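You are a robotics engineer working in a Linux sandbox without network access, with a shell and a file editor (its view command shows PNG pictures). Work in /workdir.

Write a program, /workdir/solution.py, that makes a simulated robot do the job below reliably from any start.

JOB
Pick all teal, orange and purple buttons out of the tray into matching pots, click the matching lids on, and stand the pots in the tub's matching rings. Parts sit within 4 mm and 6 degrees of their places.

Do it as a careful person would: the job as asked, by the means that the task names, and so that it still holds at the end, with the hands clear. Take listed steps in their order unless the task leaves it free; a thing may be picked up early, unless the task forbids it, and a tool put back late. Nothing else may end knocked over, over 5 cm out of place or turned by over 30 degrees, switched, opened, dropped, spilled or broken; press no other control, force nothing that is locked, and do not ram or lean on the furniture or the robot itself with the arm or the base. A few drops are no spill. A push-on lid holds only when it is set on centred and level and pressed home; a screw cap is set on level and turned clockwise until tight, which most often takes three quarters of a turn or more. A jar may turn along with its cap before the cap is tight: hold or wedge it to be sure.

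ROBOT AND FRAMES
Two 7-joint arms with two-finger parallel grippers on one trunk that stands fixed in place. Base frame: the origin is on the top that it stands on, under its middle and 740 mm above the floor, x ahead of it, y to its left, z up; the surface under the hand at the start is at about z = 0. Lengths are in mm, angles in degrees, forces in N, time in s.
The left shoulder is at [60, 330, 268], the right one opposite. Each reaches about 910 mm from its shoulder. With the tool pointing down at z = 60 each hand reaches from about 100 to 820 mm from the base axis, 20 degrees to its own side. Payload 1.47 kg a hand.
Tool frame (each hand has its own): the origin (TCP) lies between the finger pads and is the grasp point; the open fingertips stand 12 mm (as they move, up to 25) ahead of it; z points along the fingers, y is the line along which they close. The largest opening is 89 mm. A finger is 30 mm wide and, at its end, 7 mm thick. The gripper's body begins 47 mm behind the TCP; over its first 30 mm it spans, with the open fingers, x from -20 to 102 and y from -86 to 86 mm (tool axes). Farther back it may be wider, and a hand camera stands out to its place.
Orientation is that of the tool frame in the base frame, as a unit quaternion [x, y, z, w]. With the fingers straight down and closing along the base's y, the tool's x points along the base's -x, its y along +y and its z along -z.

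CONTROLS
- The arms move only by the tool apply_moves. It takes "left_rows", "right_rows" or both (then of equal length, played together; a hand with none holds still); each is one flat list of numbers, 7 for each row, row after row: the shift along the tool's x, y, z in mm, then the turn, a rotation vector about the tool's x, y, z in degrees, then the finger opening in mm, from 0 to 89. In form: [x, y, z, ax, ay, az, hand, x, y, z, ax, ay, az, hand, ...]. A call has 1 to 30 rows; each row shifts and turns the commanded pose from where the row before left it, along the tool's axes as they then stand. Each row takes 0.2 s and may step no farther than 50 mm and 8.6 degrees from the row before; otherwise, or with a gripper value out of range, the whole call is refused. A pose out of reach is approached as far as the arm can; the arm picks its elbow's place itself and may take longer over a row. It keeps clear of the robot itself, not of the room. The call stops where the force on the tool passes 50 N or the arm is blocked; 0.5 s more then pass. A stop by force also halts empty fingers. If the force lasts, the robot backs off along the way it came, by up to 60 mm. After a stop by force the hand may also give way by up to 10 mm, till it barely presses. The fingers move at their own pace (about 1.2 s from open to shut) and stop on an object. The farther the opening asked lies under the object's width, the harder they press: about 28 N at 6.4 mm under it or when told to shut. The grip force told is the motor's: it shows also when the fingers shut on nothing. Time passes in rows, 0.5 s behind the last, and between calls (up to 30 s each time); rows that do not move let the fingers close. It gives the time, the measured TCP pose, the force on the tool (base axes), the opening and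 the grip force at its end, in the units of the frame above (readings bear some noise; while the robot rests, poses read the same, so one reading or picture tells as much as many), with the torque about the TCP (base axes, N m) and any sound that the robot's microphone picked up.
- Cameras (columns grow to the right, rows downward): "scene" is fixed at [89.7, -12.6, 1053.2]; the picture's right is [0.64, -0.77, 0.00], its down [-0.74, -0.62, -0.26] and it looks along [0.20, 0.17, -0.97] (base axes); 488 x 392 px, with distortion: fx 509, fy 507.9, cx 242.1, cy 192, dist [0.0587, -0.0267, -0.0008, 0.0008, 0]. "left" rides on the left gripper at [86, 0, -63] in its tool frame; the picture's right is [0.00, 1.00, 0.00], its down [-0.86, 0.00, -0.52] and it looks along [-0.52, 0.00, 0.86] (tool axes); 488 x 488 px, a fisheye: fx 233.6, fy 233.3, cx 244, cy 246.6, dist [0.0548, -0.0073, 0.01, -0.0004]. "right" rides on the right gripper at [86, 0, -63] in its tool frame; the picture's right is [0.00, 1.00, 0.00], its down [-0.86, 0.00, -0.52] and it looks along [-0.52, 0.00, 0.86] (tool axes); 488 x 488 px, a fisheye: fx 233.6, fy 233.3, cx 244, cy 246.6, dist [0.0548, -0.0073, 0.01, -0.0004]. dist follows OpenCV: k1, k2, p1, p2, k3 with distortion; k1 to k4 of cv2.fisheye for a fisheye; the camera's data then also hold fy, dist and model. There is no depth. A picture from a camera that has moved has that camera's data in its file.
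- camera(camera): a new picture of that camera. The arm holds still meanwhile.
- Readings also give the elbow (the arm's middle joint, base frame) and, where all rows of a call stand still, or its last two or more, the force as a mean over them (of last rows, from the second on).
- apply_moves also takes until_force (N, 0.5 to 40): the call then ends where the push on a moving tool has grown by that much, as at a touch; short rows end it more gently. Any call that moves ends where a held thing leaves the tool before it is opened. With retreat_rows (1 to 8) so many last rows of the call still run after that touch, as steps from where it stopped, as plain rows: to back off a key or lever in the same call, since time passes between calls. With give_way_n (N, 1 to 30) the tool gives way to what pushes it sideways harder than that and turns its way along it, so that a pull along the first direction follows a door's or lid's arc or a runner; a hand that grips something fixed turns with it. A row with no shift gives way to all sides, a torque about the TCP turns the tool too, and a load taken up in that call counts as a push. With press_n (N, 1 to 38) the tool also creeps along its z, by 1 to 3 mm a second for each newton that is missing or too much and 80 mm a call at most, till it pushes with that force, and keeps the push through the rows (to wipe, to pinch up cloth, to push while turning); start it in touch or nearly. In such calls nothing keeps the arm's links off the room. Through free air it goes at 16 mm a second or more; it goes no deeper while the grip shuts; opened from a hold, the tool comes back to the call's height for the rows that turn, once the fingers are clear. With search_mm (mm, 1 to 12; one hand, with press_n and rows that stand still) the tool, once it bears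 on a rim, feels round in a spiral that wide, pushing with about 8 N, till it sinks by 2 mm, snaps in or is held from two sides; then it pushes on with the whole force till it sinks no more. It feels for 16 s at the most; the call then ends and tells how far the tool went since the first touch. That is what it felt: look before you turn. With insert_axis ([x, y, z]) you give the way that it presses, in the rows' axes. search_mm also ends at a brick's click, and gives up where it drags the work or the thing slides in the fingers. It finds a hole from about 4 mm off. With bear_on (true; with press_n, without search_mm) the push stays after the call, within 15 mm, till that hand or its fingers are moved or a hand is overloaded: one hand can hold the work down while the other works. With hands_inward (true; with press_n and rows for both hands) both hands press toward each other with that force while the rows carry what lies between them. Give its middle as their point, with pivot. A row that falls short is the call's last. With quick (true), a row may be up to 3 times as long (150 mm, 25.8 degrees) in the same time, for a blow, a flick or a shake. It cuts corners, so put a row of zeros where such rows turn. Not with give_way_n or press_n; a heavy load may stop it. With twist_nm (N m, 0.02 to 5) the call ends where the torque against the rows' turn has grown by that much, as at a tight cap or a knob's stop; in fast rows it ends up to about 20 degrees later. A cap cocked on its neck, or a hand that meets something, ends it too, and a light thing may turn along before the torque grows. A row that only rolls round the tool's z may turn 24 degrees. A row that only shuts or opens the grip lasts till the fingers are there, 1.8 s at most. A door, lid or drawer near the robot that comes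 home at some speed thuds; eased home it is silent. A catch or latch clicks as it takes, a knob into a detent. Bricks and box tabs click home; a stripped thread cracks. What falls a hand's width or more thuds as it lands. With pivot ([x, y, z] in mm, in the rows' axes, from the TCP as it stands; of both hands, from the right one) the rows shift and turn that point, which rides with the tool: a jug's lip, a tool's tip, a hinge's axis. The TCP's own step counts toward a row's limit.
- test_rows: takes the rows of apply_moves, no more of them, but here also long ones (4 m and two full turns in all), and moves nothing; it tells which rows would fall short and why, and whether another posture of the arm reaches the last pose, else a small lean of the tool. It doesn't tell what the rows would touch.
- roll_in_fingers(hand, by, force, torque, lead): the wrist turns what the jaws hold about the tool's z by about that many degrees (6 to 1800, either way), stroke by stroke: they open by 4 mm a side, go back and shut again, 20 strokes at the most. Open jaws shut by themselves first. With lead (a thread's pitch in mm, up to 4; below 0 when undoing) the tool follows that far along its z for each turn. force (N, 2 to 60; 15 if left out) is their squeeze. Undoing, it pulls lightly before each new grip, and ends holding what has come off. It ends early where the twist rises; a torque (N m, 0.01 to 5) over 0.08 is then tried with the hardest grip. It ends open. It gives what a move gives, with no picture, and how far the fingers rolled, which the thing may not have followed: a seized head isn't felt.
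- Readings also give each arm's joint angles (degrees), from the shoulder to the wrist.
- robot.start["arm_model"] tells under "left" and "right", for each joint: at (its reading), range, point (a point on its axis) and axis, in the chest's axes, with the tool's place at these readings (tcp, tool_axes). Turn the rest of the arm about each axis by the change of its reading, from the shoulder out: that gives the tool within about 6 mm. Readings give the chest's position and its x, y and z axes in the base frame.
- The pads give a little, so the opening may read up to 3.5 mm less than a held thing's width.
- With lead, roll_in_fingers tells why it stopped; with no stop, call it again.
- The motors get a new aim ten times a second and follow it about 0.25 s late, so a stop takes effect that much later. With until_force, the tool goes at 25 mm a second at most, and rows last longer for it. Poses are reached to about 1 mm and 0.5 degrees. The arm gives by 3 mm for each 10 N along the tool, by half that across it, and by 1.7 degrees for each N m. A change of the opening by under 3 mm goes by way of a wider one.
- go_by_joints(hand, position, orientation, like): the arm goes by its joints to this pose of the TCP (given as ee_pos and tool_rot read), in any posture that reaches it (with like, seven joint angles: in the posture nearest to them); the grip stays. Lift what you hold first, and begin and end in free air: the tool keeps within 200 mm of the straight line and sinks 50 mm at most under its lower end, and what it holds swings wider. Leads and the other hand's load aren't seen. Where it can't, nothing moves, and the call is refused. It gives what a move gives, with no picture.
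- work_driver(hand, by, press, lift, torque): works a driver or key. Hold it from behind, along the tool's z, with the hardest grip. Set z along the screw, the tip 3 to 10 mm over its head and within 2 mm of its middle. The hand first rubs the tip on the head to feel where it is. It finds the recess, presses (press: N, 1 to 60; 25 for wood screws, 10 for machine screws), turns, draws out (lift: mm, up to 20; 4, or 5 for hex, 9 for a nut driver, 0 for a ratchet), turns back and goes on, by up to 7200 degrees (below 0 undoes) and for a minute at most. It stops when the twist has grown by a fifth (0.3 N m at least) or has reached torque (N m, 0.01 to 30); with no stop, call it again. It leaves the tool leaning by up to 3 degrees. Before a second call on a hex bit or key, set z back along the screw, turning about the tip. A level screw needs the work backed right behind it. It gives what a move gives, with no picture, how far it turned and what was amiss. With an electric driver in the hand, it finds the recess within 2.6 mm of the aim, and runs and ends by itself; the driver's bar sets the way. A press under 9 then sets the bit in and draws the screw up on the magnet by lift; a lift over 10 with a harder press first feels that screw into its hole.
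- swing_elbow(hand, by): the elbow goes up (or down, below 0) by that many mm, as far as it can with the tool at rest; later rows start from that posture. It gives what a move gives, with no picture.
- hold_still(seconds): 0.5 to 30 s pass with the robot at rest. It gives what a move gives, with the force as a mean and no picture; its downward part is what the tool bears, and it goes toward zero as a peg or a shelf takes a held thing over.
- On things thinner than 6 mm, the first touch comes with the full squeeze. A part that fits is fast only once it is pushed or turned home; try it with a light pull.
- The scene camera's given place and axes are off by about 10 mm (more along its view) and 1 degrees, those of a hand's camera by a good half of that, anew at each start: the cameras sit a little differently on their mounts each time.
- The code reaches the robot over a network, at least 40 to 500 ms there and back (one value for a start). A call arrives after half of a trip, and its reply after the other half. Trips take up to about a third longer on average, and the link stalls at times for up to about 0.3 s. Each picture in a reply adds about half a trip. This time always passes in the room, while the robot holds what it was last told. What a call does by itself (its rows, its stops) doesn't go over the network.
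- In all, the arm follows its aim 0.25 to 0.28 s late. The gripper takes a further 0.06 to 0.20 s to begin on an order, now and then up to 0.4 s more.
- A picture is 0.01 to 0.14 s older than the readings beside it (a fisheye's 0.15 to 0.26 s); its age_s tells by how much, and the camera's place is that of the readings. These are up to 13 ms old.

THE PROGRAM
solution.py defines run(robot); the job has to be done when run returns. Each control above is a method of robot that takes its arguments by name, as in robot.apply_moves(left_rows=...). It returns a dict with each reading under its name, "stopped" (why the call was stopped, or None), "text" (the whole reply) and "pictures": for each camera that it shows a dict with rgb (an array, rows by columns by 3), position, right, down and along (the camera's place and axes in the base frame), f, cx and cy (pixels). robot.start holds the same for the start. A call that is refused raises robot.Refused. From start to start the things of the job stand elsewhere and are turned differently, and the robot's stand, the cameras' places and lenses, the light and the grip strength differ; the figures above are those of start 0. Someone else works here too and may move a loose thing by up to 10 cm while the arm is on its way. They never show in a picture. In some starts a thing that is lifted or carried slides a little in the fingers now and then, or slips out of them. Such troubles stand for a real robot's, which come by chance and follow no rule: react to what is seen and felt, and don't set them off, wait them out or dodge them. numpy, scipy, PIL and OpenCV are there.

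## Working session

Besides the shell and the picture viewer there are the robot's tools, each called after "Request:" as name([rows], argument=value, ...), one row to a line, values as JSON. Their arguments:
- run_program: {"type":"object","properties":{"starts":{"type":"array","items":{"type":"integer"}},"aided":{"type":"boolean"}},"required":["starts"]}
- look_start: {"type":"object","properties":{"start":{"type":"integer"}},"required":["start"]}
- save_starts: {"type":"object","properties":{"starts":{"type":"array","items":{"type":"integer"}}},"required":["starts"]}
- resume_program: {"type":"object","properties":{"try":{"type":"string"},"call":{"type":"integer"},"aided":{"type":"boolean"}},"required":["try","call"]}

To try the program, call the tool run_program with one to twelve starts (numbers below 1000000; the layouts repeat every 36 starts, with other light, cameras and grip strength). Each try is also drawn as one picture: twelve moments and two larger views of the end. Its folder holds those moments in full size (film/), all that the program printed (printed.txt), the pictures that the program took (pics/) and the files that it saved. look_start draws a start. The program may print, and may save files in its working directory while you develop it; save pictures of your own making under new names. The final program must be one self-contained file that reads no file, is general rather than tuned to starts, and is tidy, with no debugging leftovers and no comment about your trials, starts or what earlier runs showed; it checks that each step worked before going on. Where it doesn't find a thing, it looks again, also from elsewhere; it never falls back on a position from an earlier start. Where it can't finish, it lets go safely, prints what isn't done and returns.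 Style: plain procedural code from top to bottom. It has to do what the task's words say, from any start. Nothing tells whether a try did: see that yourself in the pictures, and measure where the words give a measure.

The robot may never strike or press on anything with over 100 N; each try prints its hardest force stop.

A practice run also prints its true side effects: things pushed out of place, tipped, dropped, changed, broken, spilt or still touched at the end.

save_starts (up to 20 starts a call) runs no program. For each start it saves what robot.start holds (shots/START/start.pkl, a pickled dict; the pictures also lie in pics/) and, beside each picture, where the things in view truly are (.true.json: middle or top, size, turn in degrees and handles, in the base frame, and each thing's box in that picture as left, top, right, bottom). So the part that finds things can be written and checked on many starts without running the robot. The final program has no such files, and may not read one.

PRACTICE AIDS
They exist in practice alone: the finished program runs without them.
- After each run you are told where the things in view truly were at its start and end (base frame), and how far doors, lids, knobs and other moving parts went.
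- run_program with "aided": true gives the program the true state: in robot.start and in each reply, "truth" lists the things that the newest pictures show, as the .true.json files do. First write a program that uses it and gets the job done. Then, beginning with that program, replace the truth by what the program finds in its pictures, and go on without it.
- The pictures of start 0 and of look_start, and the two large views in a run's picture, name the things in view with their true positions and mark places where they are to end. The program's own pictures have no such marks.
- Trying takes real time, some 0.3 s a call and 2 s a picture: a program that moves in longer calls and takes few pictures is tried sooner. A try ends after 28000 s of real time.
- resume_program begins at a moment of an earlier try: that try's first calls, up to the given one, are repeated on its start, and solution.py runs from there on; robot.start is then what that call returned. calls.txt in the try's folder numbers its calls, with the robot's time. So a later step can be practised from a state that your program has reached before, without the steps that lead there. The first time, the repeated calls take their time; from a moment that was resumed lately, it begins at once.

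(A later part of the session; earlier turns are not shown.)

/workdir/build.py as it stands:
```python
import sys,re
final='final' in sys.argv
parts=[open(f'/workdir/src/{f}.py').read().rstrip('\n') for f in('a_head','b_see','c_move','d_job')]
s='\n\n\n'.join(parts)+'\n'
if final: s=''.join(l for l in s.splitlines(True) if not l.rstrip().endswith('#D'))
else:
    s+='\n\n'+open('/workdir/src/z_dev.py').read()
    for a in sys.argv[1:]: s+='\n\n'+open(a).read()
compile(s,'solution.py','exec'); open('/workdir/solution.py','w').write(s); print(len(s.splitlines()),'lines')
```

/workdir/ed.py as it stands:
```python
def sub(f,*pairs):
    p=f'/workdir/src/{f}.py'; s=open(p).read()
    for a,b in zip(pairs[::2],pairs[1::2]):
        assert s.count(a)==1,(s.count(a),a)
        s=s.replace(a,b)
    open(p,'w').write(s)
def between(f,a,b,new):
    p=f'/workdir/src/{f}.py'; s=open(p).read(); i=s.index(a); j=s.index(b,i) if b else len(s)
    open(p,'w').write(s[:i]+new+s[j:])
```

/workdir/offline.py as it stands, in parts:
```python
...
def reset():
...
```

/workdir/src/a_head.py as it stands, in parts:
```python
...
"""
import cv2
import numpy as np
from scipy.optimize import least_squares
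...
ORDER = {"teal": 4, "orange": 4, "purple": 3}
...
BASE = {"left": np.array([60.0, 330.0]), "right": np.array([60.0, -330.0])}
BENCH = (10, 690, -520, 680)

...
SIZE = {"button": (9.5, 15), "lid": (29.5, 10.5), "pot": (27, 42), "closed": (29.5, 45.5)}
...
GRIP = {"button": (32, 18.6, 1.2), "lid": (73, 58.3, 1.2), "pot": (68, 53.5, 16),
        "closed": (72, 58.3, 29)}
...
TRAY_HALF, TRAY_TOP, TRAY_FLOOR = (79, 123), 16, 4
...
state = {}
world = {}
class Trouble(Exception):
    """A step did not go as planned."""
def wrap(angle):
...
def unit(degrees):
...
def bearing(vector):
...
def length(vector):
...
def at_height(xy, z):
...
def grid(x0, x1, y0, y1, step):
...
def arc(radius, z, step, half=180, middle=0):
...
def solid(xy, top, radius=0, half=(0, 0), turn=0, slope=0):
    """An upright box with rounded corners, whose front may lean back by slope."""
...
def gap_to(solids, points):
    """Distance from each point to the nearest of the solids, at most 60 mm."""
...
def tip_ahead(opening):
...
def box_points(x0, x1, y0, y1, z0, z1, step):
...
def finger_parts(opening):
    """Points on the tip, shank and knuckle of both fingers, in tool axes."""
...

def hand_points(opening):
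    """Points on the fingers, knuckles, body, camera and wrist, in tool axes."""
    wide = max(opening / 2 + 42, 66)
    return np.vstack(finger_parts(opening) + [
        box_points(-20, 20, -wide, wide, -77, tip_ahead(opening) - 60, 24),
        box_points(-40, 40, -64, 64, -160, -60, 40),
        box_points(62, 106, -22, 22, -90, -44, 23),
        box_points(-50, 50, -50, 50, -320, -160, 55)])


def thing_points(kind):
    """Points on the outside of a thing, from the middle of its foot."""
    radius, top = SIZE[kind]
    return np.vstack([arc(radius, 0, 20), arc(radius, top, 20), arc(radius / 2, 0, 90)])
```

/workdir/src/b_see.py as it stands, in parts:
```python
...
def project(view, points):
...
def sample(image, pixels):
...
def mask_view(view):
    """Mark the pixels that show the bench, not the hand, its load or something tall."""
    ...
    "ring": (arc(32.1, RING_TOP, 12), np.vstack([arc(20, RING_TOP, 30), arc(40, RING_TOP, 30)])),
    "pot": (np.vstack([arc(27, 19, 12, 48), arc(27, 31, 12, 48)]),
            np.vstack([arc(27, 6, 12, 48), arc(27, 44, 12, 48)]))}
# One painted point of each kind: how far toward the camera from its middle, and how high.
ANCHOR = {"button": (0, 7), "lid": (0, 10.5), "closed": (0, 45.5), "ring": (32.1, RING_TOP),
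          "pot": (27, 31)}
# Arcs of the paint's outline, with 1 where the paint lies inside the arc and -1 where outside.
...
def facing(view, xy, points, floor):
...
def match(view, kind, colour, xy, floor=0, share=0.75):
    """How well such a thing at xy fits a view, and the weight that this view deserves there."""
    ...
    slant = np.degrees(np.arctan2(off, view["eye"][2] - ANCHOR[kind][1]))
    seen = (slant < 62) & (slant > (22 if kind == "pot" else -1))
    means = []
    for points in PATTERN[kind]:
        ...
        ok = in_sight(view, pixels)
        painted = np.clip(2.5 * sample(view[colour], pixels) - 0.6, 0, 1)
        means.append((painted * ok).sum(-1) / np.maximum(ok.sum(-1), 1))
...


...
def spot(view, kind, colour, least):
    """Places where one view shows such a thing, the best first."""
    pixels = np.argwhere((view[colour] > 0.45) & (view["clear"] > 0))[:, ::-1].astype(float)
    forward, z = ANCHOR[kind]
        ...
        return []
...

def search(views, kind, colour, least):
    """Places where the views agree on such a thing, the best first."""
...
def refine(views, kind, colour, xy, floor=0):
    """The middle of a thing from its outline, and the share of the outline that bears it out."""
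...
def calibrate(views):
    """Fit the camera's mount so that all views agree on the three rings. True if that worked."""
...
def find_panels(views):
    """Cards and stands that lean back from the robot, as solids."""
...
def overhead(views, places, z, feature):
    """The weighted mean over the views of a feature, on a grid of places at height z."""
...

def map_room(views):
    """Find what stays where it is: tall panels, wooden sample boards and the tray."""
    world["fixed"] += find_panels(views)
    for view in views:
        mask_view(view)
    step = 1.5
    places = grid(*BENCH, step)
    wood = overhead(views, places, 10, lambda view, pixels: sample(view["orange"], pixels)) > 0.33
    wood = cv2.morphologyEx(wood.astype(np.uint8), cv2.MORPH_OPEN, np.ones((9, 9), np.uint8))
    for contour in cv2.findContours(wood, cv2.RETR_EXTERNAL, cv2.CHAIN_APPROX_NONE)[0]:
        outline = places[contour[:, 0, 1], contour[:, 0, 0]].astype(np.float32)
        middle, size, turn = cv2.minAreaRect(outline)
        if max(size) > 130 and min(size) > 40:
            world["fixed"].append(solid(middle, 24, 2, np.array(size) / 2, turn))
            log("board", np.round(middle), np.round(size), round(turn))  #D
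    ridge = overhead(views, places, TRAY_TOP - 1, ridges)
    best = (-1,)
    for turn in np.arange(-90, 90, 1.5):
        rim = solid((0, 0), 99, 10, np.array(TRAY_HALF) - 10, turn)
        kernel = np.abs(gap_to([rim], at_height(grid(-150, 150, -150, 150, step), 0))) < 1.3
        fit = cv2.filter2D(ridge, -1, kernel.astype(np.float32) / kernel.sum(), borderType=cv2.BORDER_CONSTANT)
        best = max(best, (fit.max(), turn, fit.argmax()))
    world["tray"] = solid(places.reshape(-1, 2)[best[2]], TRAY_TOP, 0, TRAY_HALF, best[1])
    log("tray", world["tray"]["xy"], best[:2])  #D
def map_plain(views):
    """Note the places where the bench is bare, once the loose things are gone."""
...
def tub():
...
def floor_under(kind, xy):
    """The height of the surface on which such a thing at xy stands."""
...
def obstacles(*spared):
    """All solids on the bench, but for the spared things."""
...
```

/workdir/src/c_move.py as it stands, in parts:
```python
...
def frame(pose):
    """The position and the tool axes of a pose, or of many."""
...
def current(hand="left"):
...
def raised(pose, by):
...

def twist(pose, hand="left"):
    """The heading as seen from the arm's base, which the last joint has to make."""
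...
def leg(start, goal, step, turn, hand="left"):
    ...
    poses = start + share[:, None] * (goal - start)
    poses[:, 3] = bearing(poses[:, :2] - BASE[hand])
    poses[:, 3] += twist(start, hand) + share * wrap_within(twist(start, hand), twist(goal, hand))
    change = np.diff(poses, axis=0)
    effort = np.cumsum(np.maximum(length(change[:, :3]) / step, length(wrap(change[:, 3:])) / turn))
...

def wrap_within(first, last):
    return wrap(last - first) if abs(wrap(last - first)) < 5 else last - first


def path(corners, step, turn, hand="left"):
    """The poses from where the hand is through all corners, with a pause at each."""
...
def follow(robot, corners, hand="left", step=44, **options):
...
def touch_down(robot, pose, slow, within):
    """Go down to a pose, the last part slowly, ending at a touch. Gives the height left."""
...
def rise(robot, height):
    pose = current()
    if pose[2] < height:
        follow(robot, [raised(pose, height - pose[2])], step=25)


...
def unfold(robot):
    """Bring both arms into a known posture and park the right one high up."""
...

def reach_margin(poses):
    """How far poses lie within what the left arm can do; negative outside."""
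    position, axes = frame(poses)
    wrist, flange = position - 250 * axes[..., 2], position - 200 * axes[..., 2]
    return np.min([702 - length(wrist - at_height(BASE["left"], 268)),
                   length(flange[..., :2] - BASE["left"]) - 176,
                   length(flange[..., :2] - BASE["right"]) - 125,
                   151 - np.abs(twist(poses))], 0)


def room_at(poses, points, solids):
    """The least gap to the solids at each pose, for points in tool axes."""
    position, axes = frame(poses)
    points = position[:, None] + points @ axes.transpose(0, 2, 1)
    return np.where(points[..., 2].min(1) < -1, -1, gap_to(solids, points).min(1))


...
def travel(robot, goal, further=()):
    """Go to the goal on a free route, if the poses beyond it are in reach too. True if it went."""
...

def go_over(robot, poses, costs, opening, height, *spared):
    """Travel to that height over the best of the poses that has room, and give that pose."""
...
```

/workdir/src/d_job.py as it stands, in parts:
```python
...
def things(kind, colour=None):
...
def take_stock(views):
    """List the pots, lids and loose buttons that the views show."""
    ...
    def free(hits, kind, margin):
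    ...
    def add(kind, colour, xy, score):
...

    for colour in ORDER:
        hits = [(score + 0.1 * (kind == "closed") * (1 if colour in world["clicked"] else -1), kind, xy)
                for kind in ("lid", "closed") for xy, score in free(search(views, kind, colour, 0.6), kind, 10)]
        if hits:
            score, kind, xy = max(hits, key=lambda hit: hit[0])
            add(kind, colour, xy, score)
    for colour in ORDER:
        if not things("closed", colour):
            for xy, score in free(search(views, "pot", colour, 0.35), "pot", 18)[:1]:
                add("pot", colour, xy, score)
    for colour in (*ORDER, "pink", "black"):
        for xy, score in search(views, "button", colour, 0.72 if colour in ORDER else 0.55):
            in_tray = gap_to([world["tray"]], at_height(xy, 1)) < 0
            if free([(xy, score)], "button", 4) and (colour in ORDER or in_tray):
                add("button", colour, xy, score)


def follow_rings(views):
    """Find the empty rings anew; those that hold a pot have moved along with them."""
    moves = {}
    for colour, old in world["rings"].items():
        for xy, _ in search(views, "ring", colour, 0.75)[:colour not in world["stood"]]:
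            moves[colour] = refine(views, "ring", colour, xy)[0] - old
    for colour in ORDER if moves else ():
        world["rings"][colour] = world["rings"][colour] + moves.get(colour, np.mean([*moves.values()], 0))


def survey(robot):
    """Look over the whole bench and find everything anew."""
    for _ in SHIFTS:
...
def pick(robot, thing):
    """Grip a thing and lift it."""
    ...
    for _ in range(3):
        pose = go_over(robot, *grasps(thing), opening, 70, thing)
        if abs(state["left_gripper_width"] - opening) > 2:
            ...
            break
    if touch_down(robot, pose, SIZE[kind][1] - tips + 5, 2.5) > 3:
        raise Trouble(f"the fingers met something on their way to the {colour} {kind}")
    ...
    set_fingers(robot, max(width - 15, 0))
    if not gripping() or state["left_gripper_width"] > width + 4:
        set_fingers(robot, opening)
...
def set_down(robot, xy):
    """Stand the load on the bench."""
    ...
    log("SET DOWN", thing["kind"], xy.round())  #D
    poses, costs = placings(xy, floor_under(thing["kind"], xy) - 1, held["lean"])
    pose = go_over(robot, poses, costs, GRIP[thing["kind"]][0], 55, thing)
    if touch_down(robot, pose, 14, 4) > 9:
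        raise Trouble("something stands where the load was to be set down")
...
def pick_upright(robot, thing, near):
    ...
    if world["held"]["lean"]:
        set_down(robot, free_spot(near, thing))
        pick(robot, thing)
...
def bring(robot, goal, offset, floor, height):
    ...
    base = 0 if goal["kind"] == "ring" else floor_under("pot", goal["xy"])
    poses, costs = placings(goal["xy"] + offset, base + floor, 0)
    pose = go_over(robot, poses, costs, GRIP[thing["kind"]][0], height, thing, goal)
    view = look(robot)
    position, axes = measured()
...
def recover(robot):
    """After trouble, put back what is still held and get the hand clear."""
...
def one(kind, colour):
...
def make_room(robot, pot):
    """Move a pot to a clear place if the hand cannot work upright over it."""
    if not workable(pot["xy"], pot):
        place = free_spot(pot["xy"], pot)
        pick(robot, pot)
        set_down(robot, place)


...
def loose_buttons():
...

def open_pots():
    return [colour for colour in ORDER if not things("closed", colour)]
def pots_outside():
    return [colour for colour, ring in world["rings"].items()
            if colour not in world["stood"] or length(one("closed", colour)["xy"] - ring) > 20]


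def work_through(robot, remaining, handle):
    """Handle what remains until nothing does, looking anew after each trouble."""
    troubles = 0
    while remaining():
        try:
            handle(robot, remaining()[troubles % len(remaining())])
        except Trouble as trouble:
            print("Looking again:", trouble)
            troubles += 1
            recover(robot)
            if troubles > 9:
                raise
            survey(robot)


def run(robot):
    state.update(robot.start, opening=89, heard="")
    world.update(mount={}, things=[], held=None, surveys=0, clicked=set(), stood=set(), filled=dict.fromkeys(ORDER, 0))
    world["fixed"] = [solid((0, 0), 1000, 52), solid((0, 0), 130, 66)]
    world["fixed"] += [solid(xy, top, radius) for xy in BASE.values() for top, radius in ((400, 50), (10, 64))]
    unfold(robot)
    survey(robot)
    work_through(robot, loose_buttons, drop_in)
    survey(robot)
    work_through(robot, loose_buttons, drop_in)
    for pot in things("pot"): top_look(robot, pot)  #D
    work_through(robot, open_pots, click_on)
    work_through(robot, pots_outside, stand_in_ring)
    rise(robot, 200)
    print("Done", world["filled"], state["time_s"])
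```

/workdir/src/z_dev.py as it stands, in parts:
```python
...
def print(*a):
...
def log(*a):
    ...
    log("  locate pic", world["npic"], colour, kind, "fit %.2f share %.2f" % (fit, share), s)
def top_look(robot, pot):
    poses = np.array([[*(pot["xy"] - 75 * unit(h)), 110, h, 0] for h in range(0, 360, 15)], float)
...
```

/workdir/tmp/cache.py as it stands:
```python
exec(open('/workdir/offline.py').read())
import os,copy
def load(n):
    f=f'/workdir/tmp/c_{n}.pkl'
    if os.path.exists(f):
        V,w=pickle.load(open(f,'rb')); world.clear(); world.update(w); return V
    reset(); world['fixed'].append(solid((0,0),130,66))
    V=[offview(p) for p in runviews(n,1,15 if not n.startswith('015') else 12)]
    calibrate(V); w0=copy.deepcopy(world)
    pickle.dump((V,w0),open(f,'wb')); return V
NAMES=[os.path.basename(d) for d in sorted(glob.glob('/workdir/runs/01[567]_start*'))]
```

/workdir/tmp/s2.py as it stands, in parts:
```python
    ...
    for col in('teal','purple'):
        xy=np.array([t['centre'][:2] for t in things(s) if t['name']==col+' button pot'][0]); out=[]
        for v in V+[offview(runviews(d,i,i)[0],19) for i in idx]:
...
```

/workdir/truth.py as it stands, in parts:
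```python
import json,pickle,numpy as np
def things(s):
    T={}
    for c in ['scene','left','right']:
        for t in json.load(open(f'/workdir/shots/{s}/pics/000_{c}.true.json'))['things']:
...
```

View /workdir/tmp/m.png

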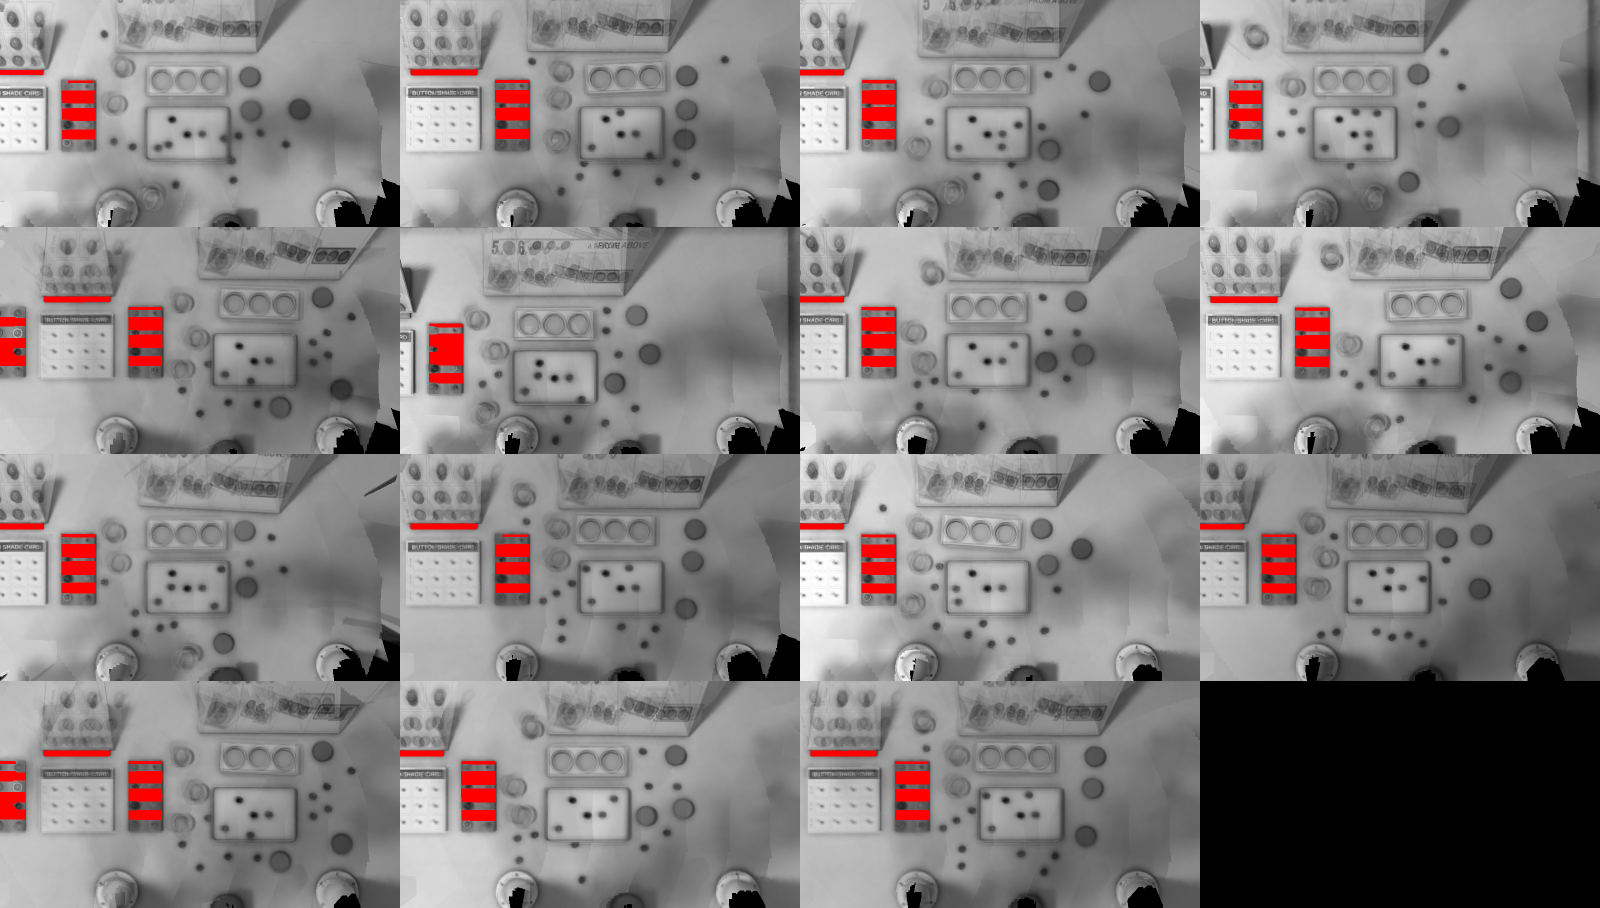

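```bash
cd /workdir && python3 - <<'E'
from ed import *
sub('a_head','BENCH = (10, 690, -520, 680)','BENCH = (10, 690, -520, 780)')
between('b_see','def map_room(views):','    ridge = overhead(','''def map_room(views):
    """Find what stays where it is: tall panels, the sample displays and the tray."""
    world["fixed"] += find_panels(views)
    step = 1.5
    places = grid(*BENCH, step)
    wood = overhead(views, places, 10, lambda view, pixels: sample(view["orange"], pixels)) > 0.33
    wood = cv2.morphologyEx(wood.astype(np.uint8), cv2.MORPH_OPEN, np.ones((7, 7), np.uint8))
    for contour in cv2.findContours(wood, cv2.RETR_EXTERNAL, cv2.CHAIN_APPROX_NONE)[0]:
        outline = places[contour[:, 0, 1], contour[:, 0, 0]].astype(np.float32)
        middle, size, turn = cv2.minAreaRect(outline)
        deep, wide = np.ptp(outline, axis=0)
        if max(size) > 130 and min(size) > 26:
            world["fixed"].append(solid(middle, 24, 2, np.array(size) / 2, turn))
            log("board", np.round(middle), np.round(size), round(turn))  #D
        elif wide > 90 and wide > 3 * deep:
            # A narrow bar is the foot of a sample stand, with a shade card lying before it.
            turn = (turn + 45) % 90 - 45
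            world["fixed"].append(solid(middle + 88 * unit(turn), 280, 0, (100, wide / 2 + 12), turn, 0.5))
            world["fixed"].append(solid(middle - 138 * unit(turn), 15, 2, (108, wide / 2 + 12), turn))
            log("stand", np.round(middle), np.round(size), round(turn))  #D
    for view in views:
        mask_view(view)
''')
E
cat > tmp/t1.py <<'E'
exec(open('/workdir/tmp/cache.py').read())
ims=[]
for n in NAMES:
    V=load(n); print(n); map_room(V); pickle.dump((V,dict(world)),open(f'/workdir/tmp/d_{n}.pkl','wb'))
    places=grid(*BENCH,1.5)
    g=overhead(V,places,3,lambda v,p:sample(v['grey'],p)); im=np.dstack([g,g,g]).astype(np.uint8)
    gp=gap_to(obstacles(),at_height(places,1)); im[np.abs(gp)<1.5]=(0,0,255)
    ims.append(cv2.resize(im[::-1,::-1],None,fx=.46,fy=.46,interpolation=cv2.INTER_AREA))
ims.append(ims[0]*0)
cv2.imwrite('/workdir/tmp/m.png',np.vstack([np.hstack(ims[i:i+4]) for i in range(0,16,4)]))
E
python3 tmp/t1.py | grep -v "calibrate\|tray" | tr -s ' \n' ' ' | sed 's/ 01/\n01/g'
```

```text
015_start1 panel 575 turn 0 slope 0.58 foot 528 -102 340 stand [474. 647.] [189. 15.] 0 board [344. 446.] [ 99. 207.] 90
015_start11 panel 983 turn 0 slope 0.58 foot 531 -136 312 panel 97 turn 4 slope 0.5 foot 509 389 518 stand [474. 549.] [196. 18.] 0 board [345. 740.] [ 78. 208.] 90 board [345. 345.] [100. 208.] 90
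015_start15 panel 929 turn 0 slope 0.58 foot 513 -110 339 stand [473. 647.] [195. 16.] 0 board [345. 444.] [100. 208.] 90
015_start18 panel 500 turn 0 slope 0.58 foot 527 -6 439 stand [474. 714.] [129. 18.] 0 board [345. 544.] [ 97. 205.] 90
015_start2 panel 423 turn 0 slope 0.58 foot 528 -212 96 panel 158 turn 0 slope 0.58 foot 469 326 574 stand [474. 449.] [198. 18.] 0 board [345. 654.] [100. 208.] 90 board [345. 244.] [208. 100.] 0
015_start24 panel 1672 turn 0 slope 0.58 foot 478 -5 444 stand [423. 714.] [130. 20.] 0 board [296. 543.] [100. 208.] 90
015_start26 panel 655 turn 0 slope 0.58 foot 522 -191 247 stand [475. 649.] [200. 21.] 0 board [344. 444.] [210. 102.] 0
015_start32 panel 848 turn 0 slope 0.62 foot 524 -203 246 panel 94 turn 0 slope 0.58 foot 467 427 565 stand [472. 549.] [200. 21.] 0 board [344. 738.] [ 81. 210.] 90 board [344. 344.] [102. 210.] 90
015_start6 panel 722 turn -4 slope 0.58 foot 513 -133 317 stand [474. 641.] [183. 18.] 0 board [345. 445.] [208. 100.] 0
015_start7 panel 477 turn 0 slope 0.58 foot 521 -208 212 stand [473. 550.] [198. 16.] 0 board [345. 741.] [ 76. 208.] 90 board [345. 345.] [100. 208.] 90
016_start0 panel 1228 turn 0 slope 0.58 foot 527 -106 354 panel 26 turn 0 slope 0.54 foot 474 527 646 stand [473. 650.] [198. 16.] 0 board [345. 445.] [100. 208.] 90
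017_start16 panel 786 turn -2 slope 0.58 foot 512 -116 329 stand [473. 649.] [196. 16.] 0 board [344. 444.] [ 99. 207.] 90
017_start2 panel 618 turn 0 slope 0.58 foot 528 -350 97 panel 196 turn 0 slope 0.54 foot 473 327 573 stand [474. 450.] [196. 18.] 0 board [345. 654.] [100. 208.] 90 board [345. 244.] [208. 100.] 0
017_start26 panel 728 turn 0 slope 0.58 foot 523 -198 247 stand [473. 650.] [198. 16.] 0 board [345. 445.] [208. 103.] 0
017_start7 panel 571 turn 0 slope 0.58 foot 520 -219 218 panel 28 turn -2 slope 0.58 foot 449 466 636 stand [473. 550.] [196. 16.] 0 board [345. 345.] [100. 208.] 90 board [344. 742.] [ 75. 208.] 90 
```

View /workdir/tmp/m.png

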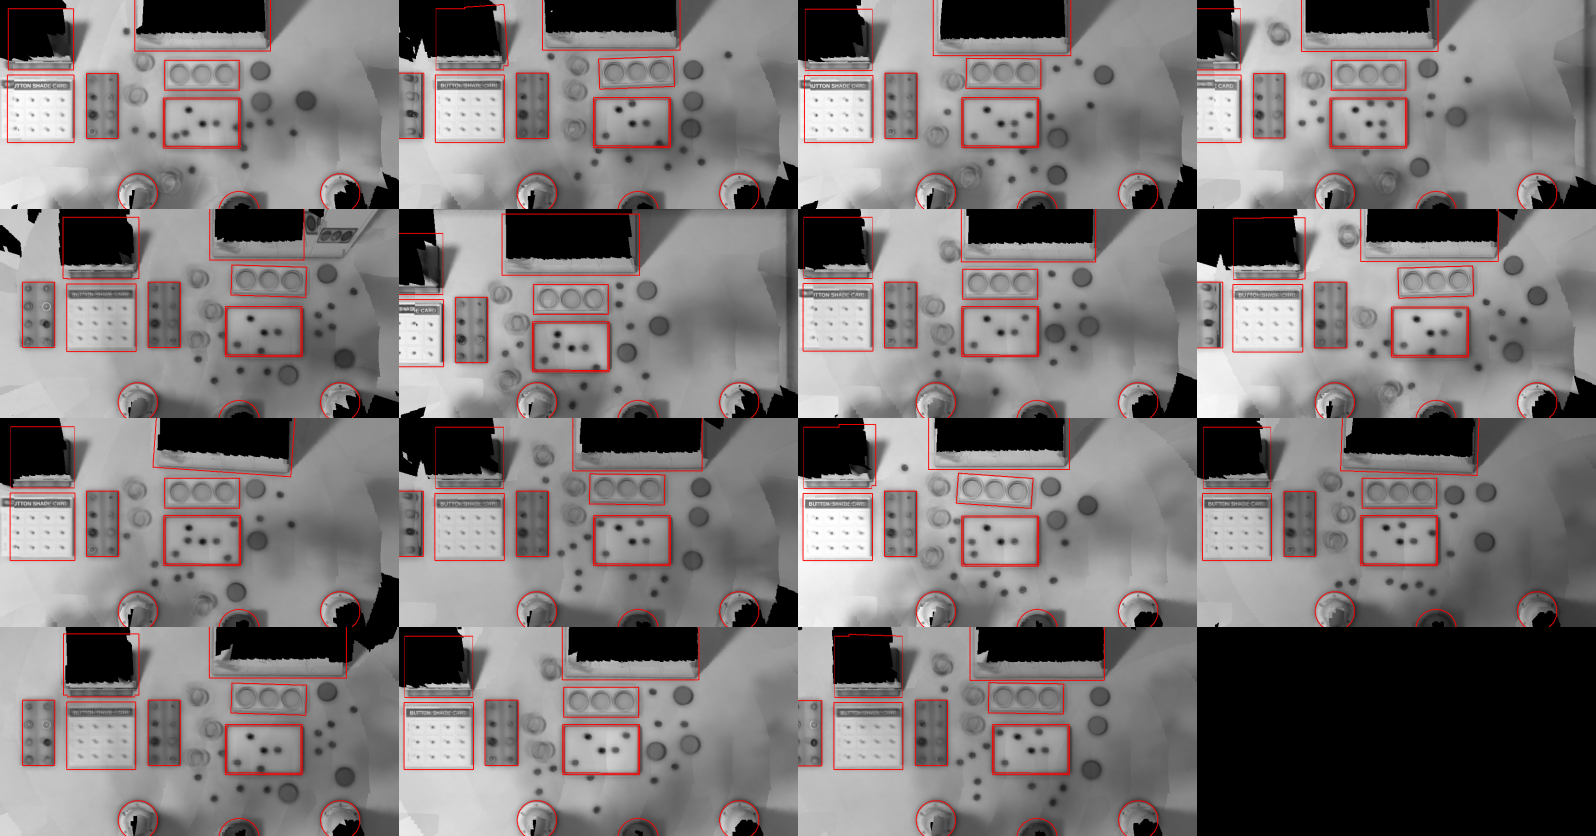

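```bash
cd /workdir && cat > tmp/t2.py <<'E'
exec(open('/workdir/tmp/cache.py').read())
def loadd(n):
    V,w=pickle.load(open(f'/workdir/tmp/d_{n}.pkl','rb')); world.clear(); world.update(w); return V
# paint profile against height and slant
rows=[]
for n in NAMES:
    V=loadd(n); s=int(n.split('start')[1])
    for t in things(s):
        if 'button pot' in t['name']:
            c=t['name'].split()[0]; xy=np.array(t['centre'][:2]); xy2,sh=refine(V,'pot',c,xy)
            for v in V:
                f,w=match(v,'pot',c,xy2)
                if w>0:
                    sl=np.degrees(np.arctan2(length(v['eye'][:2]-xy),v['eye'][2]-31))
                    prof=[sample(v[c],project(v,facing(v,xy2,arc(27,z,6,48),0))).mean() for z in range(0,52,3)]
                    rows.append((sl,list(ORDER).index(c),s,*prof))
R=np.array(rows); np.set_printoptions(linewidth=200,precision=2,suppress=True)
print('z     ',np.arange(0,52,3.))
for c in range(3):
  for a,b in((22,30),(30,38),(38,48),(48,62)):
    m=(R[:,0]>=a)&(R[:,0]<b)&(R[:,1]==c); print(c,a,m.sum(),'med',(100*np.median(R[m,3:],0)).astype(int),'p10',(100*np.percentile(R[m,3:],10,axis=0)[6:11]).astype(int))
E
python3 tmp/t2.py
```

```text
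z      [ 0.  3.  6.  9. 12. 15. 18. 21. 24. 27. 30. 33. 36. 39. 42. 45. 48. 51.]
0 22 18 med [ 0  0  0  3 10 27 45 54 57 58 51 35 16  3  0  0  0  0] p10 [12 31 43 46 29]
0 30 12 med [ 0  0  0  0  8 29 54 63 67 70 67 44 14  0  0  0  0  0] p10 [48 58 61 65 60]
0 38 26 med [ 0  0  0  0  3 30 61 68 68 72 74 47 11  0  0  0  0  0] p10 [41 59 61 67 59]
0 48 33 med [ 0  0  0  0  6 31 64 70 70 74 77 51 13  0  0  0  0  0] p10 [53 66 65 70 72]
1 22 15 med [ 1  1  3 10 25 43 60 70 74 76 70 56 34 14  2  0  0  0] p10 [55 65 68 69 62]
1 30 20 med [ 0  0  0  2 16 44 71 81 78 83 85 63 29  5  0  0  0  0] p10 [59 72 72 77 72]
1 38 28 med [ 0  0  0  0 11 43 73 81 79 84 85 60 21  1  0  0  0  0] p10 [65 76 75 80 78]
1 48 27 med [ 0  0  0  0 13 45 78 85 82 88 91 64 28  4  0  1  7 12] p10 [67 80 76 83 84]
2 22 15 med [ 0  0  0  0  8 25 47 56 59 61 59 37 14  1  0  0  0  0] p10 [37 49 51 50 39]
2 30 20 med [ 0  0  0  0  3 25 52 58 60 65 65 40  8  0  0  0  0  0] p10 [41 51 52 59 59]
2 38 25 med [ 0  0  0  0  1 25 66 70 63 69 80 51 11  0  0  0  0  0] p10 [45 59 54 58 68]
2 48 41 med [ 0  0  0  0  1 26 66 71 63 70 81 54  9  0  0  0  0  0] p10 [47 63 56 61 66]
```

```bash
cd /workdir && python3 - <<'E'
from ed import *
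sub('b_see','''    "pot": (np.vstack([arc(27, 19, 12, 48), arc(27, 31, 12, 48)]),
            np.vstack([arc(27, 6, 12, 48), arc(27, 44, 12, 48)]))}''','''    "pot": (np.vstack([arc(27, 22, 11, 55), arc(27, 28.5, 11, 55)]),
            np.vstack([arc(27, 7, 11, 55), arc(27, 42, 11, 55)]))}''',
'"pot": (27, 31)}','"pot": (27, 27)}',
'''    seen = (slant < 62) & (slant > (22 if kind == "pot" else -1))
    means = []''','''    seen = (slant < 66) & (slant > (22 if kind == "pot" else -1))
    gain, means = 4 if kind == "pot" else 2.5, []''',
'np.clip(2.5 * sample(view[colour], pixels) - 0.6, 0, 1)','np.clip(gain * sample(view[colour], pixels) - 0.6, 0, 1)',
'(view[colour] > 0.45)','(view[colour] > 0.35)')
E
cat > tmp/t3.py <<'E'
exec(open('/workdir/tmp/cache.py').read())
def loadd(n):
    V,w=pickle.load(open(f'/workdir/tmp/d_{n}.pkl','rb')); world.clear(); world.update(w); return V
for n in NAMES:
    V=loadd(n); s=int(n.split('start')[1]); o=''; t0=time.time()
    for t in things(s):
        if 'button pot' in t['name']:
            c=t['name'].split()[0]; xy=np.array(t['centre'][:2])
            H=[h for h in search(V,'pot',c,0.2) if gap_to(world['fixed']+[tub()],at_height(h[0],1))>18]
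            tr=[h for h in H if length(h[0]-xy)<10]; fa=[h for h in H if length(h[0]-xy)>=10]
            o+=' | %s %.2f e%.1f false %s'%(c[0],tr[0][1] if tr else 0,length(refine(V,'pot',c,tr[0][0])[0]-xy) if tr else 0,[(h[0].astype(int).tolist(),round(float(h[1]),2)) for h in fa[:1]])
    print(n,o,'%.1fs'%(time.time()-t0))
E
python3 tmp/t3.py
```

```text
015_start1  | t 0.97 e1.3 false [([602, 372], 0.31)] | o 0.99 e1.5 false [([358, -56], 0.31)] | p 0.92 e1.0 false [([456, -54], 0.34)] 0.7s
015_start11  | t 1.00 e0.6 false [([276, -160], 0.26)] | o 0.99 e0.5 false [([356, -168], 0.29)] | p 0.99 e0.5 false [([458, -164], 0.4)] 1.0s
015_start15  | t 0.99 e1.0 false [([128, -64], 0.31)] | o 1.00 e0.3 false [([496, -138], 0.28)] | p 0.99 e0.7 false [([442, -202], 0.34)] 0.7s
015_start18  | t 1.00 e1.2 false [([262, -490], 0.39)] | o 1.00 e0.6 false [([312, -50], 0.27)] | p 0.86 e1.8 false [([464, 38], 0.31)] 0.7s
015_start2  | t 1.00 e0.2 false [([212, -328], 0.56)] | o 0.99 e0.2 false [([156, -152], 0.3)] | p 0.99 e1.0 false [([474, -274], 0.44)] 1.0s
015_start24  | t 0.98 e1.6 false [([370, -492], 0.5)] | o 1.00 e1.5 false [([414, -30], 0.29)] | p 1.00 e2.8 false [([312, -54], 0.27)] 0.8s
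015_start26  | t 0.81 e2.5 false [([284, -48], 0.25)] | o 0.99 e0.9 false [([314, -154], 0.28)] | p 0.95 e0.5 false [([462, -134], 0.34)] 0.6s
015_start32  | t 0.97 e1.6 false [([406, -314], 0.4)] | o 1.00 e0.8 false [([234, -240], 0.51)] | p 0.98 e2.0 false [([496, -244], 0.36)] 0.8s
015_start6  | t 0.82 e1.6 false [([292, -50], 0.27)] | o 0.97 e0.4 false [([452, -38], 0.34)] | p 0.98 e0.2 false [([132, 16], 0.29)] 0.6s
015_start7  | t 1.00 e0.8 false [([228, -166], 0.27)] | o 1.00 e0.7 false [([370, -180], 0.28)] | p 1.00 e1.0 false [([460, -188], 0.34)] 0.8s
016_start0  | t 0.96 e0.7 false [([398, -156], 0.24)] | o 0.99 e0.8 false [([352, -70], 0.32)] | p 1.00 e0.5 false [([460, -28], 0.32)] 0.7s
017_start16  | t 0.98 e0.7 false [([294, -144], 0.22)] | o 0.99 e0.1 false [([438, -168], 0.3)] | p 0.98 e0.1 false [([428, -60], 0.32)] 0.7s
017_start2  | t 1.00 e0.1 false [([214, -332], 0.5)] | o 1.00 e0.3 false [([156, -166], 0.28)] | p 0.97 e0.8 false [([474, -272], 0.35)] 1.1s
017_start26  | t 0.84 e0.7 false [([284, -68], 0.24)] | o 0.99 e0.9 false [([316, -162], 0.21)] | p 0.99 e0.3 false [([458, -150], 0.31)] 0.7s
017_start7  | t 1.00 e0.9 false [([236, -178], 0.26)] | o 1.00 e0.6 false [([502, 304], 0.28)] | p 0.99 e0.8 false [([460, -188], 0.29)] 1.0s
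```

```bash
cd /workdir && grep -h -A12 "PICK" runs/016_start0/log.txt runs/017_start2/log.txt runs/017_start7/log.txt runs/017_start16/log.txt | grep -o " w [0-9.]*" | awk '{print int($2*2)/2}' | sort -n | uniq -c | tr -s ' \n' ' '; python3 - <<'E'
from ed import *
between('a_head','def hand_points(opening):','def thing_points','''def hand_points(opening):
    """Points on the fingers, knuckles, body, camera and wrist, in tool axes."""
    wide = max(opening / 2 + 42, 66)
    return np.vstack(finger_parts(opening) + [
        box_points(-20, 20, -wide, wide, -77, tip_ahead(opening) - 60, 24),
        box_points(-40, 40, -64, 64, -160, -60, 40),
        box_points(62, 106, -22, 22, -90, -44, 23),
        box_points(-50, 50, -50, 50, -320, -160, 55)])


def grip_points(kind):
    """Points on the hand, and on all that its fingertips sweep as they close on such a thing."""
    opening, width, _ = GRIP[kind]
    sweep = box_points(-15, 15, width / 2, opening / 2 + 7, tip_ahead(width) - 11, tip_ahead(width), 3.8)
    return np.vstack([hand_points(opening), sweep, sweep * (1, -1, 1)])


''')
sub('c_move','''def twist(pose, hand="left"):''','''def backed(pose, by):
    """A pose drawn back by that much: the first 20 mm straight up, the rest along the fingers."""
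    pose = raised(pose, min(by, 20))
    pose[..., :3] -= max(by - 20, 0) * frame(pose)[1][..., 2]
    return pose


def twist(pose, hand="left"):''',
'''    poses[:, 3] = bearing(poses[:, :2] - BASE[hand])
    poses[:, 3] += twist(start, hand) + share * wrap_within(twist(start, hand), twist(goal, hand))
''','''    swing = twist(goal, hand) - twist(start, hand)
    swing = swing if abs(swing) < 355 else wrap(swing)
    poses[:, 3] = bearing(poses[:, :2] - BASE[hand]) + twist(start, hand) + share * swing
''',
'''def wrap_within(first, last):
    return wrap(last - first) if abs(wrap(last - first)) < 5 else last - first


''','',
'''    pose = current()
    if pose[2] < height:
        follow(robot, [raised(pose, height - pose[2])], step=25)
''','''    """Draw the hand back until it is about that high."""
    pose = current()
    by = height - pose[2]
    if by > 0:
        follow(robot, [backed(pose, 20)] * bool(by > 20 and abs(pose[4]) > 3) + [backed(pose, by)], step=25)
''')
between('c_move','def reach_margin(poses):','def room_at','''def reach_margin(poses):
    """How far poses lie within what the left arm can do; negative outside."""
    position, axes = frame(poses)
    along = axes[..., 2]
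    flange, top = position - 200 * along, position - 247 * along
    # The wrist joint lies beside the tool's axis, on the side of the arm's base.
    inward = at_height(BASE["left"] - top[..., :2], 0)
    inward -= along * (inward * along).sum(-1, keepdims=True)
    span = length(top + 76 * inward / length(inward)[..., None] - at_height(BASE["left"], 268))
    return np.min([630 - span, span - 136,
                   length(flange[..., :2] - BASE["left"]) - 176,
                   length(flange[..., :2] - BASE["right"]) - 150,
                   151 - np.abs(twist(poses))], 0)


''')
between('c_move','def go_over(','','''def feasible(poses, costs, kind, height, solids):
    """The poses for such a thing that are in reach and have room all the way in, the best first."""
    ways = np.stack([backed(poses, by) for by in (0, 20, 10 + height / 2, height)], 1)
    margin = reach_margin(ways).min(1)
    ways, costs, margin = ways[margin > 0], costs[margin > 0], margin[margin > 0]
    points = grip_points(kind)
    room = room_at(ways[:, 0], points, solids)
    costs = costs - 2 * np.minimum(room, 7) - 0.3 * np.minimum(room, 20) - 0.08 * np.minimum(margin, 45)
    costs += 0.01 * np.abs(twist(ways[:, 0]) - twist(current()))
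    for i in np.argsort(costs):
        if room[i] > 0.8 and room_at(ways[i, 1:], points, solids).min() > 0.8:
            world["last"] = "room", room[i].round(1), "margin", margin[i].round()  #D
            yield ways[i, 0]


def go_over(robot, poses, costs, height, thing, *spared):
    """Travel to that height over the best of the poses for a thing, and give that pose."""
    refused = []
    for pose in feasible(poses, costs, thing["kind"], height, obstacles(thing, *spared)):
        if len(refused) < 16 and all(length(wrap(pose[3:] - other[3:])) > 4 for other in refused):
            if travel(robot, backed(pose, height), [backed(pose, 20), pose]):
                log("over", pose.round(), "twist", twist(pose).round(), *world["last"])  #D
                return pose
            refused.append(pose)
    raise Trouble(f"there is no free way for the hand with the {thing['colour']} {thing['kind']}")


def headings(xy):
    return bearing(xy - BASE["left"]) + np.arange(-150, 151, 10)


def grasps(thing):
    """Poses that grip a thing, and what speaks against each."""
    kind = thing["kind"]
    _, width, tips = GRIP[kind]
    floor = floor_under(kind, thing["xy"])
    if kind in ("button", "lid"):
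        choices = [(0, shift) for shift in (0, -4, 4, -8, 8)]
        choices += [(lean, -np.clip(0.45 * lean, -9, 9)) for lean in (-35, -30, -20, -10, 10, 15, 20, 30, 40)]
    else:
        choices = [(0, 0), (0, -5), (0, 5), (-10, 0), (-20, 0), (-30, 0), (10, 0), (20, 0)]
    poses, costs = [], []
    for (lean, shift), aside in product(choices, (0, -3.5, 3.5)):
        cos, sin = unit(lean)
        z = floor + tips + tip_ahead(width) * cos + 15 * abs(sin)
        ahead = (shift + (z - floor - tips - 5) * sin) / cos
        cost = 0.25 * abs(lean) + 0.5 * abs(shift) + 2.1 * abs(aside) + (2 if kind == "button" else 9) * (lean != 0)
        for heading in headings(thing["xy"]):
            poses.append(np.r_[thing["xy"] - ahead * unit(heading) + aside * unit(heading + 90), z, heading, lean])
            costs.append(cost)
    return np.array(poses), np.array(costs)


def placings(xy, floor, lean):
    """Poses that hold the load with its foot at that place."""
    held = world["held"]
    poses = np.array([[0, 0, 0, heading, lean] for heading in headings(xy)])
    middle = at_height(xy, floor + SIZE[held["thing"]["kind"]][1] / 2)
    poses[:, :3] = middle - frame(poses)[1] @ held["middle"]
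    return poses, np.zeros(len(poses))


def workable(xy, solids):
    """Whether the upright hand can work on a pot at xy from several sides."""
    poses = np.array([[*xy, 50, heading, 0] for heading in headings(xy)])
    margin = np.minimum(reach_margin(poses), reach_margin(raised(poses, 50)))
    return ((margin > 12) & (room_at(poses, hand_points(76), solids) > 8)).sum() >= 4


def free_spot(near):
    """The bare place nearest to a point where the load can be set down and gripped upright."""
    thing, lean = world["held"]["thing"], world["held"]["lean"]
    places, solids = world["plain"], obstacles(thing)
    reach = length(places - BASE["left"])
    places = places[(reach > 225) & (reach < 640) & (places[:, 0] > 90) & (places[:, 0] < 480)]
    places = places[gap_to(solids + [world["tray"]], at_height(places, -99)) > 44]
    for xy in places[np.argsort(length(places - near))][:600:4]:
        if workable(xy, solids) and list(feasible(*placings(xy, -1, lean), thing["kind"], 55, solids))[2:]:
            return xy
    raise Trouble("there is no clear place on the bench")
''')
sub('a_head','import cv2\n','from itertools import product\n\nimport cv2\n')
sub('d_job','''search(views, "pot", colour, 0.35)''','''search(views, "pot", colour, 0.6)''',
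'''    for colour in (*ORDER, "pink", "black"):
        for xy, score in search(views, "button", colour, 0.72 if colour in ORDER else 0.55):
            in_tray = gap_to([world["tray"]], at_height(xy, 1)) < 0
            if free([(xy, score)], "button", 4) and (colour in ORDER or in_tray):
                add("button", colour, xy, score)
''','''    for colour in ORDER:
        for xy, score in free(search(views, "button", colour, 0.65), "button", 4):
            if score > 0.85 or len(things("button", colour)) + world["filled"][colour] < ORDER[colour]:
                add("button", colour, xy, score)
    for colour in ("pink", "black"):
        for xy, score in free(search(views, "button", colour, 0.55), "button", 4):
            if gap_to([world["tray"]], at_height(xy, 1)) < 0 or (colour == "pink" and score > 0.85):
                add("button", colour, xy, score)
''',
'''    """Look over the whole bench and find everything anew."""''','''    """Look over the whole bench and find everything anew, from other stations if need be."""''',
'''            follow_rings(views)
            take_stock(views)
            return
        if calibrate(views):
            map_room(views)
            take_stock(views)
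            map_plain(views)
            return
    raise Trouble("the tub's three rings are not to be seen")
''','''            follow_rings(views)
        elif calibrate(views):
            map_room(views)
        else:
            continue
        take_stock(views)
        map_plain(views)
        if all(things("closed", colour) or things("pot", colour) and things("lid", colour) for colour in ORDER):
            return
    raise Trouble("a pot, a lid or the tub is not to be seen")
''',
'go_over(robot, *grasps(thing), opening, 70, thing)','go_over(robot, *grasps(thing), 70, thing)',
'SIZE[kind][1] - tips + 5, 2.5) > 3','max(SIZE[kind][1], TRAY_TOP) - tips + 4, 1.6) > 3',
'> width + 4:','> width + 1.8:',
'''    poses, costs = placings(xy, floor_under(thing["kind"], xy) - 1, held["lean"])
    pose = go_over(robot, poses, costs, GRIP[thing["kind"]][0], 55, thing)
    if touch_down(robot, pose, 14, 4) > 9:''','''    pose = go_over(robot, *placings(xy, floor_under(thing["kind"], xy) - 1, held["lean"]), 55, thing)
    if touch_down(robot, pose, 20, 4) > 9:''',
'set_down(robot, free_spot(near, thing))','set_down(robot, free_spot(near))',
'''    poses, costs = placings(goal["xy"] + offset, base + floor, 0)
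    pose = go_over(robot, poses, costs, GRIP[thing["kind"]][0], height, thing, goal)
''','''    pose = go_over(robot, *placings(goal["xy"] + offset, base + floor, 0), height, thing, goal)
''',
'''    if not workable(pot["xy"], pot):
        place = free_spot(pot["xy"], pot)
        pick(robot, pot)
        set_down(robot, place)
''','''    if not workable(pot["xy"], obstacles(pot)):
        pick(robot, pot)
        set_down(robot, free_spot(pot["xy"]))
''')
between('d_job','def work_through(','','''def work_through(robot, remaining, handle):
    """Handle what remains until nothing does, looking anew after each trouble."""
    troubles = 0
    while remaining():
        try:
            handle(robot, remaining()[troubles % len(remaining())])
        except (Trouble, robot.Refused) as trouble:
            troubles += 1
            recover(robot)
            if troubles > 11:
                raise
            print("Looking again:", trouble)
            survey(robot)


def fill_pots(robot):
    """Drop buttons into their pots until a new look finds none; look on while some are missing."""
    looks = 0
    while loose_buttons() or looks < (3 if missing_buttons() else 1):
        looks = 0 if loose_buttons() else looks
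        work_through(robot, loose_buttons, drop_in)
        survey(robot)
        looks += 1


def report():
    left = [f"a {button['colour']} button lies loose" for button in loose_buttons()]
    left += [f"not all {colour} buttons were seen to go into their pot" for colour in missing_buttons()]
    left += [f"the {colour} lid is not on" for colour in open_pots()]
    left += [f"the {colour} pot is not in its ring" for colour in pots_outside()]
    print("Not done: " + "; ".join(left) if left else "Done.")


def run(robot):
    state.update(robot.start, opening=89, heard="")
    world.update(mount={}, things=[], held=None, surveys=0, clicked=set(), stood=set(),
                 filled=dict.fromkeys(ORDER, 0))
    # The camera's post and the two arms' bases.
    world["fixed"] = [solid((0, 0), 1000, 52), solid((0, 0), 130, 66)]
    world["fixed"] += [solid(xy, top, radius) for xy in BASE.values() for top, radius in ((400, 50), (10, 64))]
    try:
        unfold(robot)
        survey(robot)
        fill_pots(robot)
        work_through(robot, open_pots, click_on)
        work_through(robot, pots_outside, stand_in_ring)
        survey(robot)
        work_through(robot, pots_outside, stand_in_ring)
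    except (Trouble, robot.Refused) as trouble:
        print("Giving up:", trouble)
    report()
''')
sub('d_job','''def open_pots():''','''def missing_buttons():
    return [colour for colour, count in ORDER.items() if world["filled"][colour] < count]


def open_pots():''',
'''    return [colour for colour, ring in world["rings"].items()
            if colour not in world["stood"] or length(one("closed", colour)["xy"] - ring) > 20]''',
'''    return [colour for colour in ORDER if colour not in world["stood"]
            or all(length(pot["xy"] - world["rings"][colour]) > 20 for pot in things("closed", colour))]''')
s=open('src/z_dev.py').read(); open('src/z_dev.py','w').write(s[:s.index('def top_look')])
E
python3 build.py
cat > tmp/t4.py <<'E'
exec(open('/workdir/tmp/cache.py').read())
from truth import things as tthings
for f in('c_move','d_job'): exec(compile(open(f'/workdir/src/{f}.py').read(),f,'exec'))
state.update(left_ee_pos=[300,200,200],left_tool_rot=[0,1,0,0])
for s in range(36):
    reset(); world['fixed'].append(solid((0,0),130,66)); T=tthings(s)
    tb=[t for t in T if t['name']=='order tub'][0]
    world['rings']={c:np.array(tb['centre'][:2])+74*k*unit(tb['yaw']) for c,k in zip(ORDER,(-1,0,1))}
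    world['tray']=solid((2000,0),16,0,TRAY_HALF,0)
    for t in T:
        k={'pot':'pot','button':'button','lid':'lid'}.get(t['name'].split()[-1])
        if k: world['things'].append(dict(kind=k,colour=t['name'].split()[0],xy=np.array(t['centre'][:2])))
    o=''; t0=time.time()
    for t in world['things']:
        p=next(feasible(*grasps(t),t['kind'],70,obstacles(t)),None)
        if p is None: o+=' NONE %s %s L%.0f'%(t['kind'],t['xy'],length(t['xy']-BASE['left']))
        elif abs(p[4])>=30 or world['last'][1]<5: o+=' [%s L%.0f lean %d tw %.0f room %.1f m %.0f]'%(t['kind'],length(t['xy']-BASE['left']),p[4],twist(p),world['last'][1],world['last'][3])
    print(s,len(world['things']),'%.0fs'%(time.time()-t0),o)
E
python3 tmp/t4.py
```

```text
 29 18 115 18.5 15 19 1 29 8 29.5 13 30 8 31 85 31.5 84 32 23 32.5 3 57.5 6 58 25 58.5 6 59 2 67.5 2 69.5 3 71 16 71.5 31 72.5 10 73 79 88.5 1232 lines
0 15 4s  [button L129 lean -30 tw -29 room 27.5 m 45]
1 15 4s  [pot L119 lean -30 tw -18 room 25.1 m 51]
2 15 4s  [button L788 lean 30 tw 0 room 40.1 m 32]
3 15 4s 
4 15 4s  [button L110 lean -30 tw 0 room 20.3 m 36] [button L134 lean -30 tw 0 room 20.4 m 60] [button L111 lean -30 tw 10 room 19.9 m 36]
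5 15 5s 
6 15 4s  [button L109 lean -30 tw 0 room 21.1 m 35]
7 15 5s 
8 15 4s  [button L121 lean -30 tw -10 room 20.0 m 46] [button L109 lean -30 tw -19 room 18.1 m 31]
9 15 4s 
10 15 3s  [button L126 lean 30 tw -121 room 24.9 m 15] [button L114 lean -30 tw 10 room 19.1 m 39]
11 15 4s 
12 15 4s  [button L135 lean 30 tw -131 room 20.3 m 13]
13 15 5s 
14 15 4s  [button L114 lean 40 tw -104 room 8.2 m 17]
15 15 5s 
16 15 4s  [button L113 lean -35 tw -29 room 13.7 m 49] [button L90 lean -35 tw -19 room 5.7 m 31]
17 15 4s 
18 15 4s 
19 15 5s 
20 15 5s 
21 15 4s  [button L129 lean -30 tw -29 room 20.4 m 45]
22 15 5s  [button L102 lean -35 tw 0 room 15.7 m 46]
23 15 5s 
24 15 3s  [pot L123 lean -30 tw -27 room 23.9 m 50] [button L115 lean -30 tw 29 room 20.4 m 32]
25 15 3s 
26 15 3s  [button L93 lean -35 tw 28 room 6.2 m 31]
27 15 4s  [button L169 lean -30 tw -69 room 7.8 m 38] [button L114 lean -30 tw -29 room 15.7 m 31] [button L146 lean -30 tw -49 room 17.3 m 44]
28 15 4s 
29 15 4s  [button L115 lean -30 tw -29 room 20.2 m 32]
30 15 5s  [button L116 lean -30 tw -10 room 20.3 m 40]
31 15 4s  [button L95 lean -35 tw 0 room 9.4 m 39] [button L122 lean -30 tw 19 room 16.6 m 44]
32 15 4s 
33 15 4s 
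34 15 5s  [button L117 lean -30 tw 19 room 23.8 m 39]
35 15 4s  [button L117 lean -30 tw 10 room 21.1 m 42] [button L128 lean -30 tw -29 room 17.1 m 44]
```

```bash
cd /workdir && python3 - <<'E'
from ed import *
between('d_job','def fill_pots(','def report','''def fill_pots(robot):
    """Drop buttons into their pots until a new look finds none; look on while some are missing."""
    idle = 0
    for _ in range(8):
        work_through(robot, loose_buttons, drop_in)
        survey(robot)
        idle = 0 if loose_buttons() else idle + 1
        if idle >= (3 if missing_buttons() else 1):
            return
    raise Trouble("buttons keep turning up outside their pots")


''')
E
python3 build.py; python3 -m pyflakes solution.py 2>&1 | head
```

```text
1234 lines
python3.13: No module named pyflakes
```

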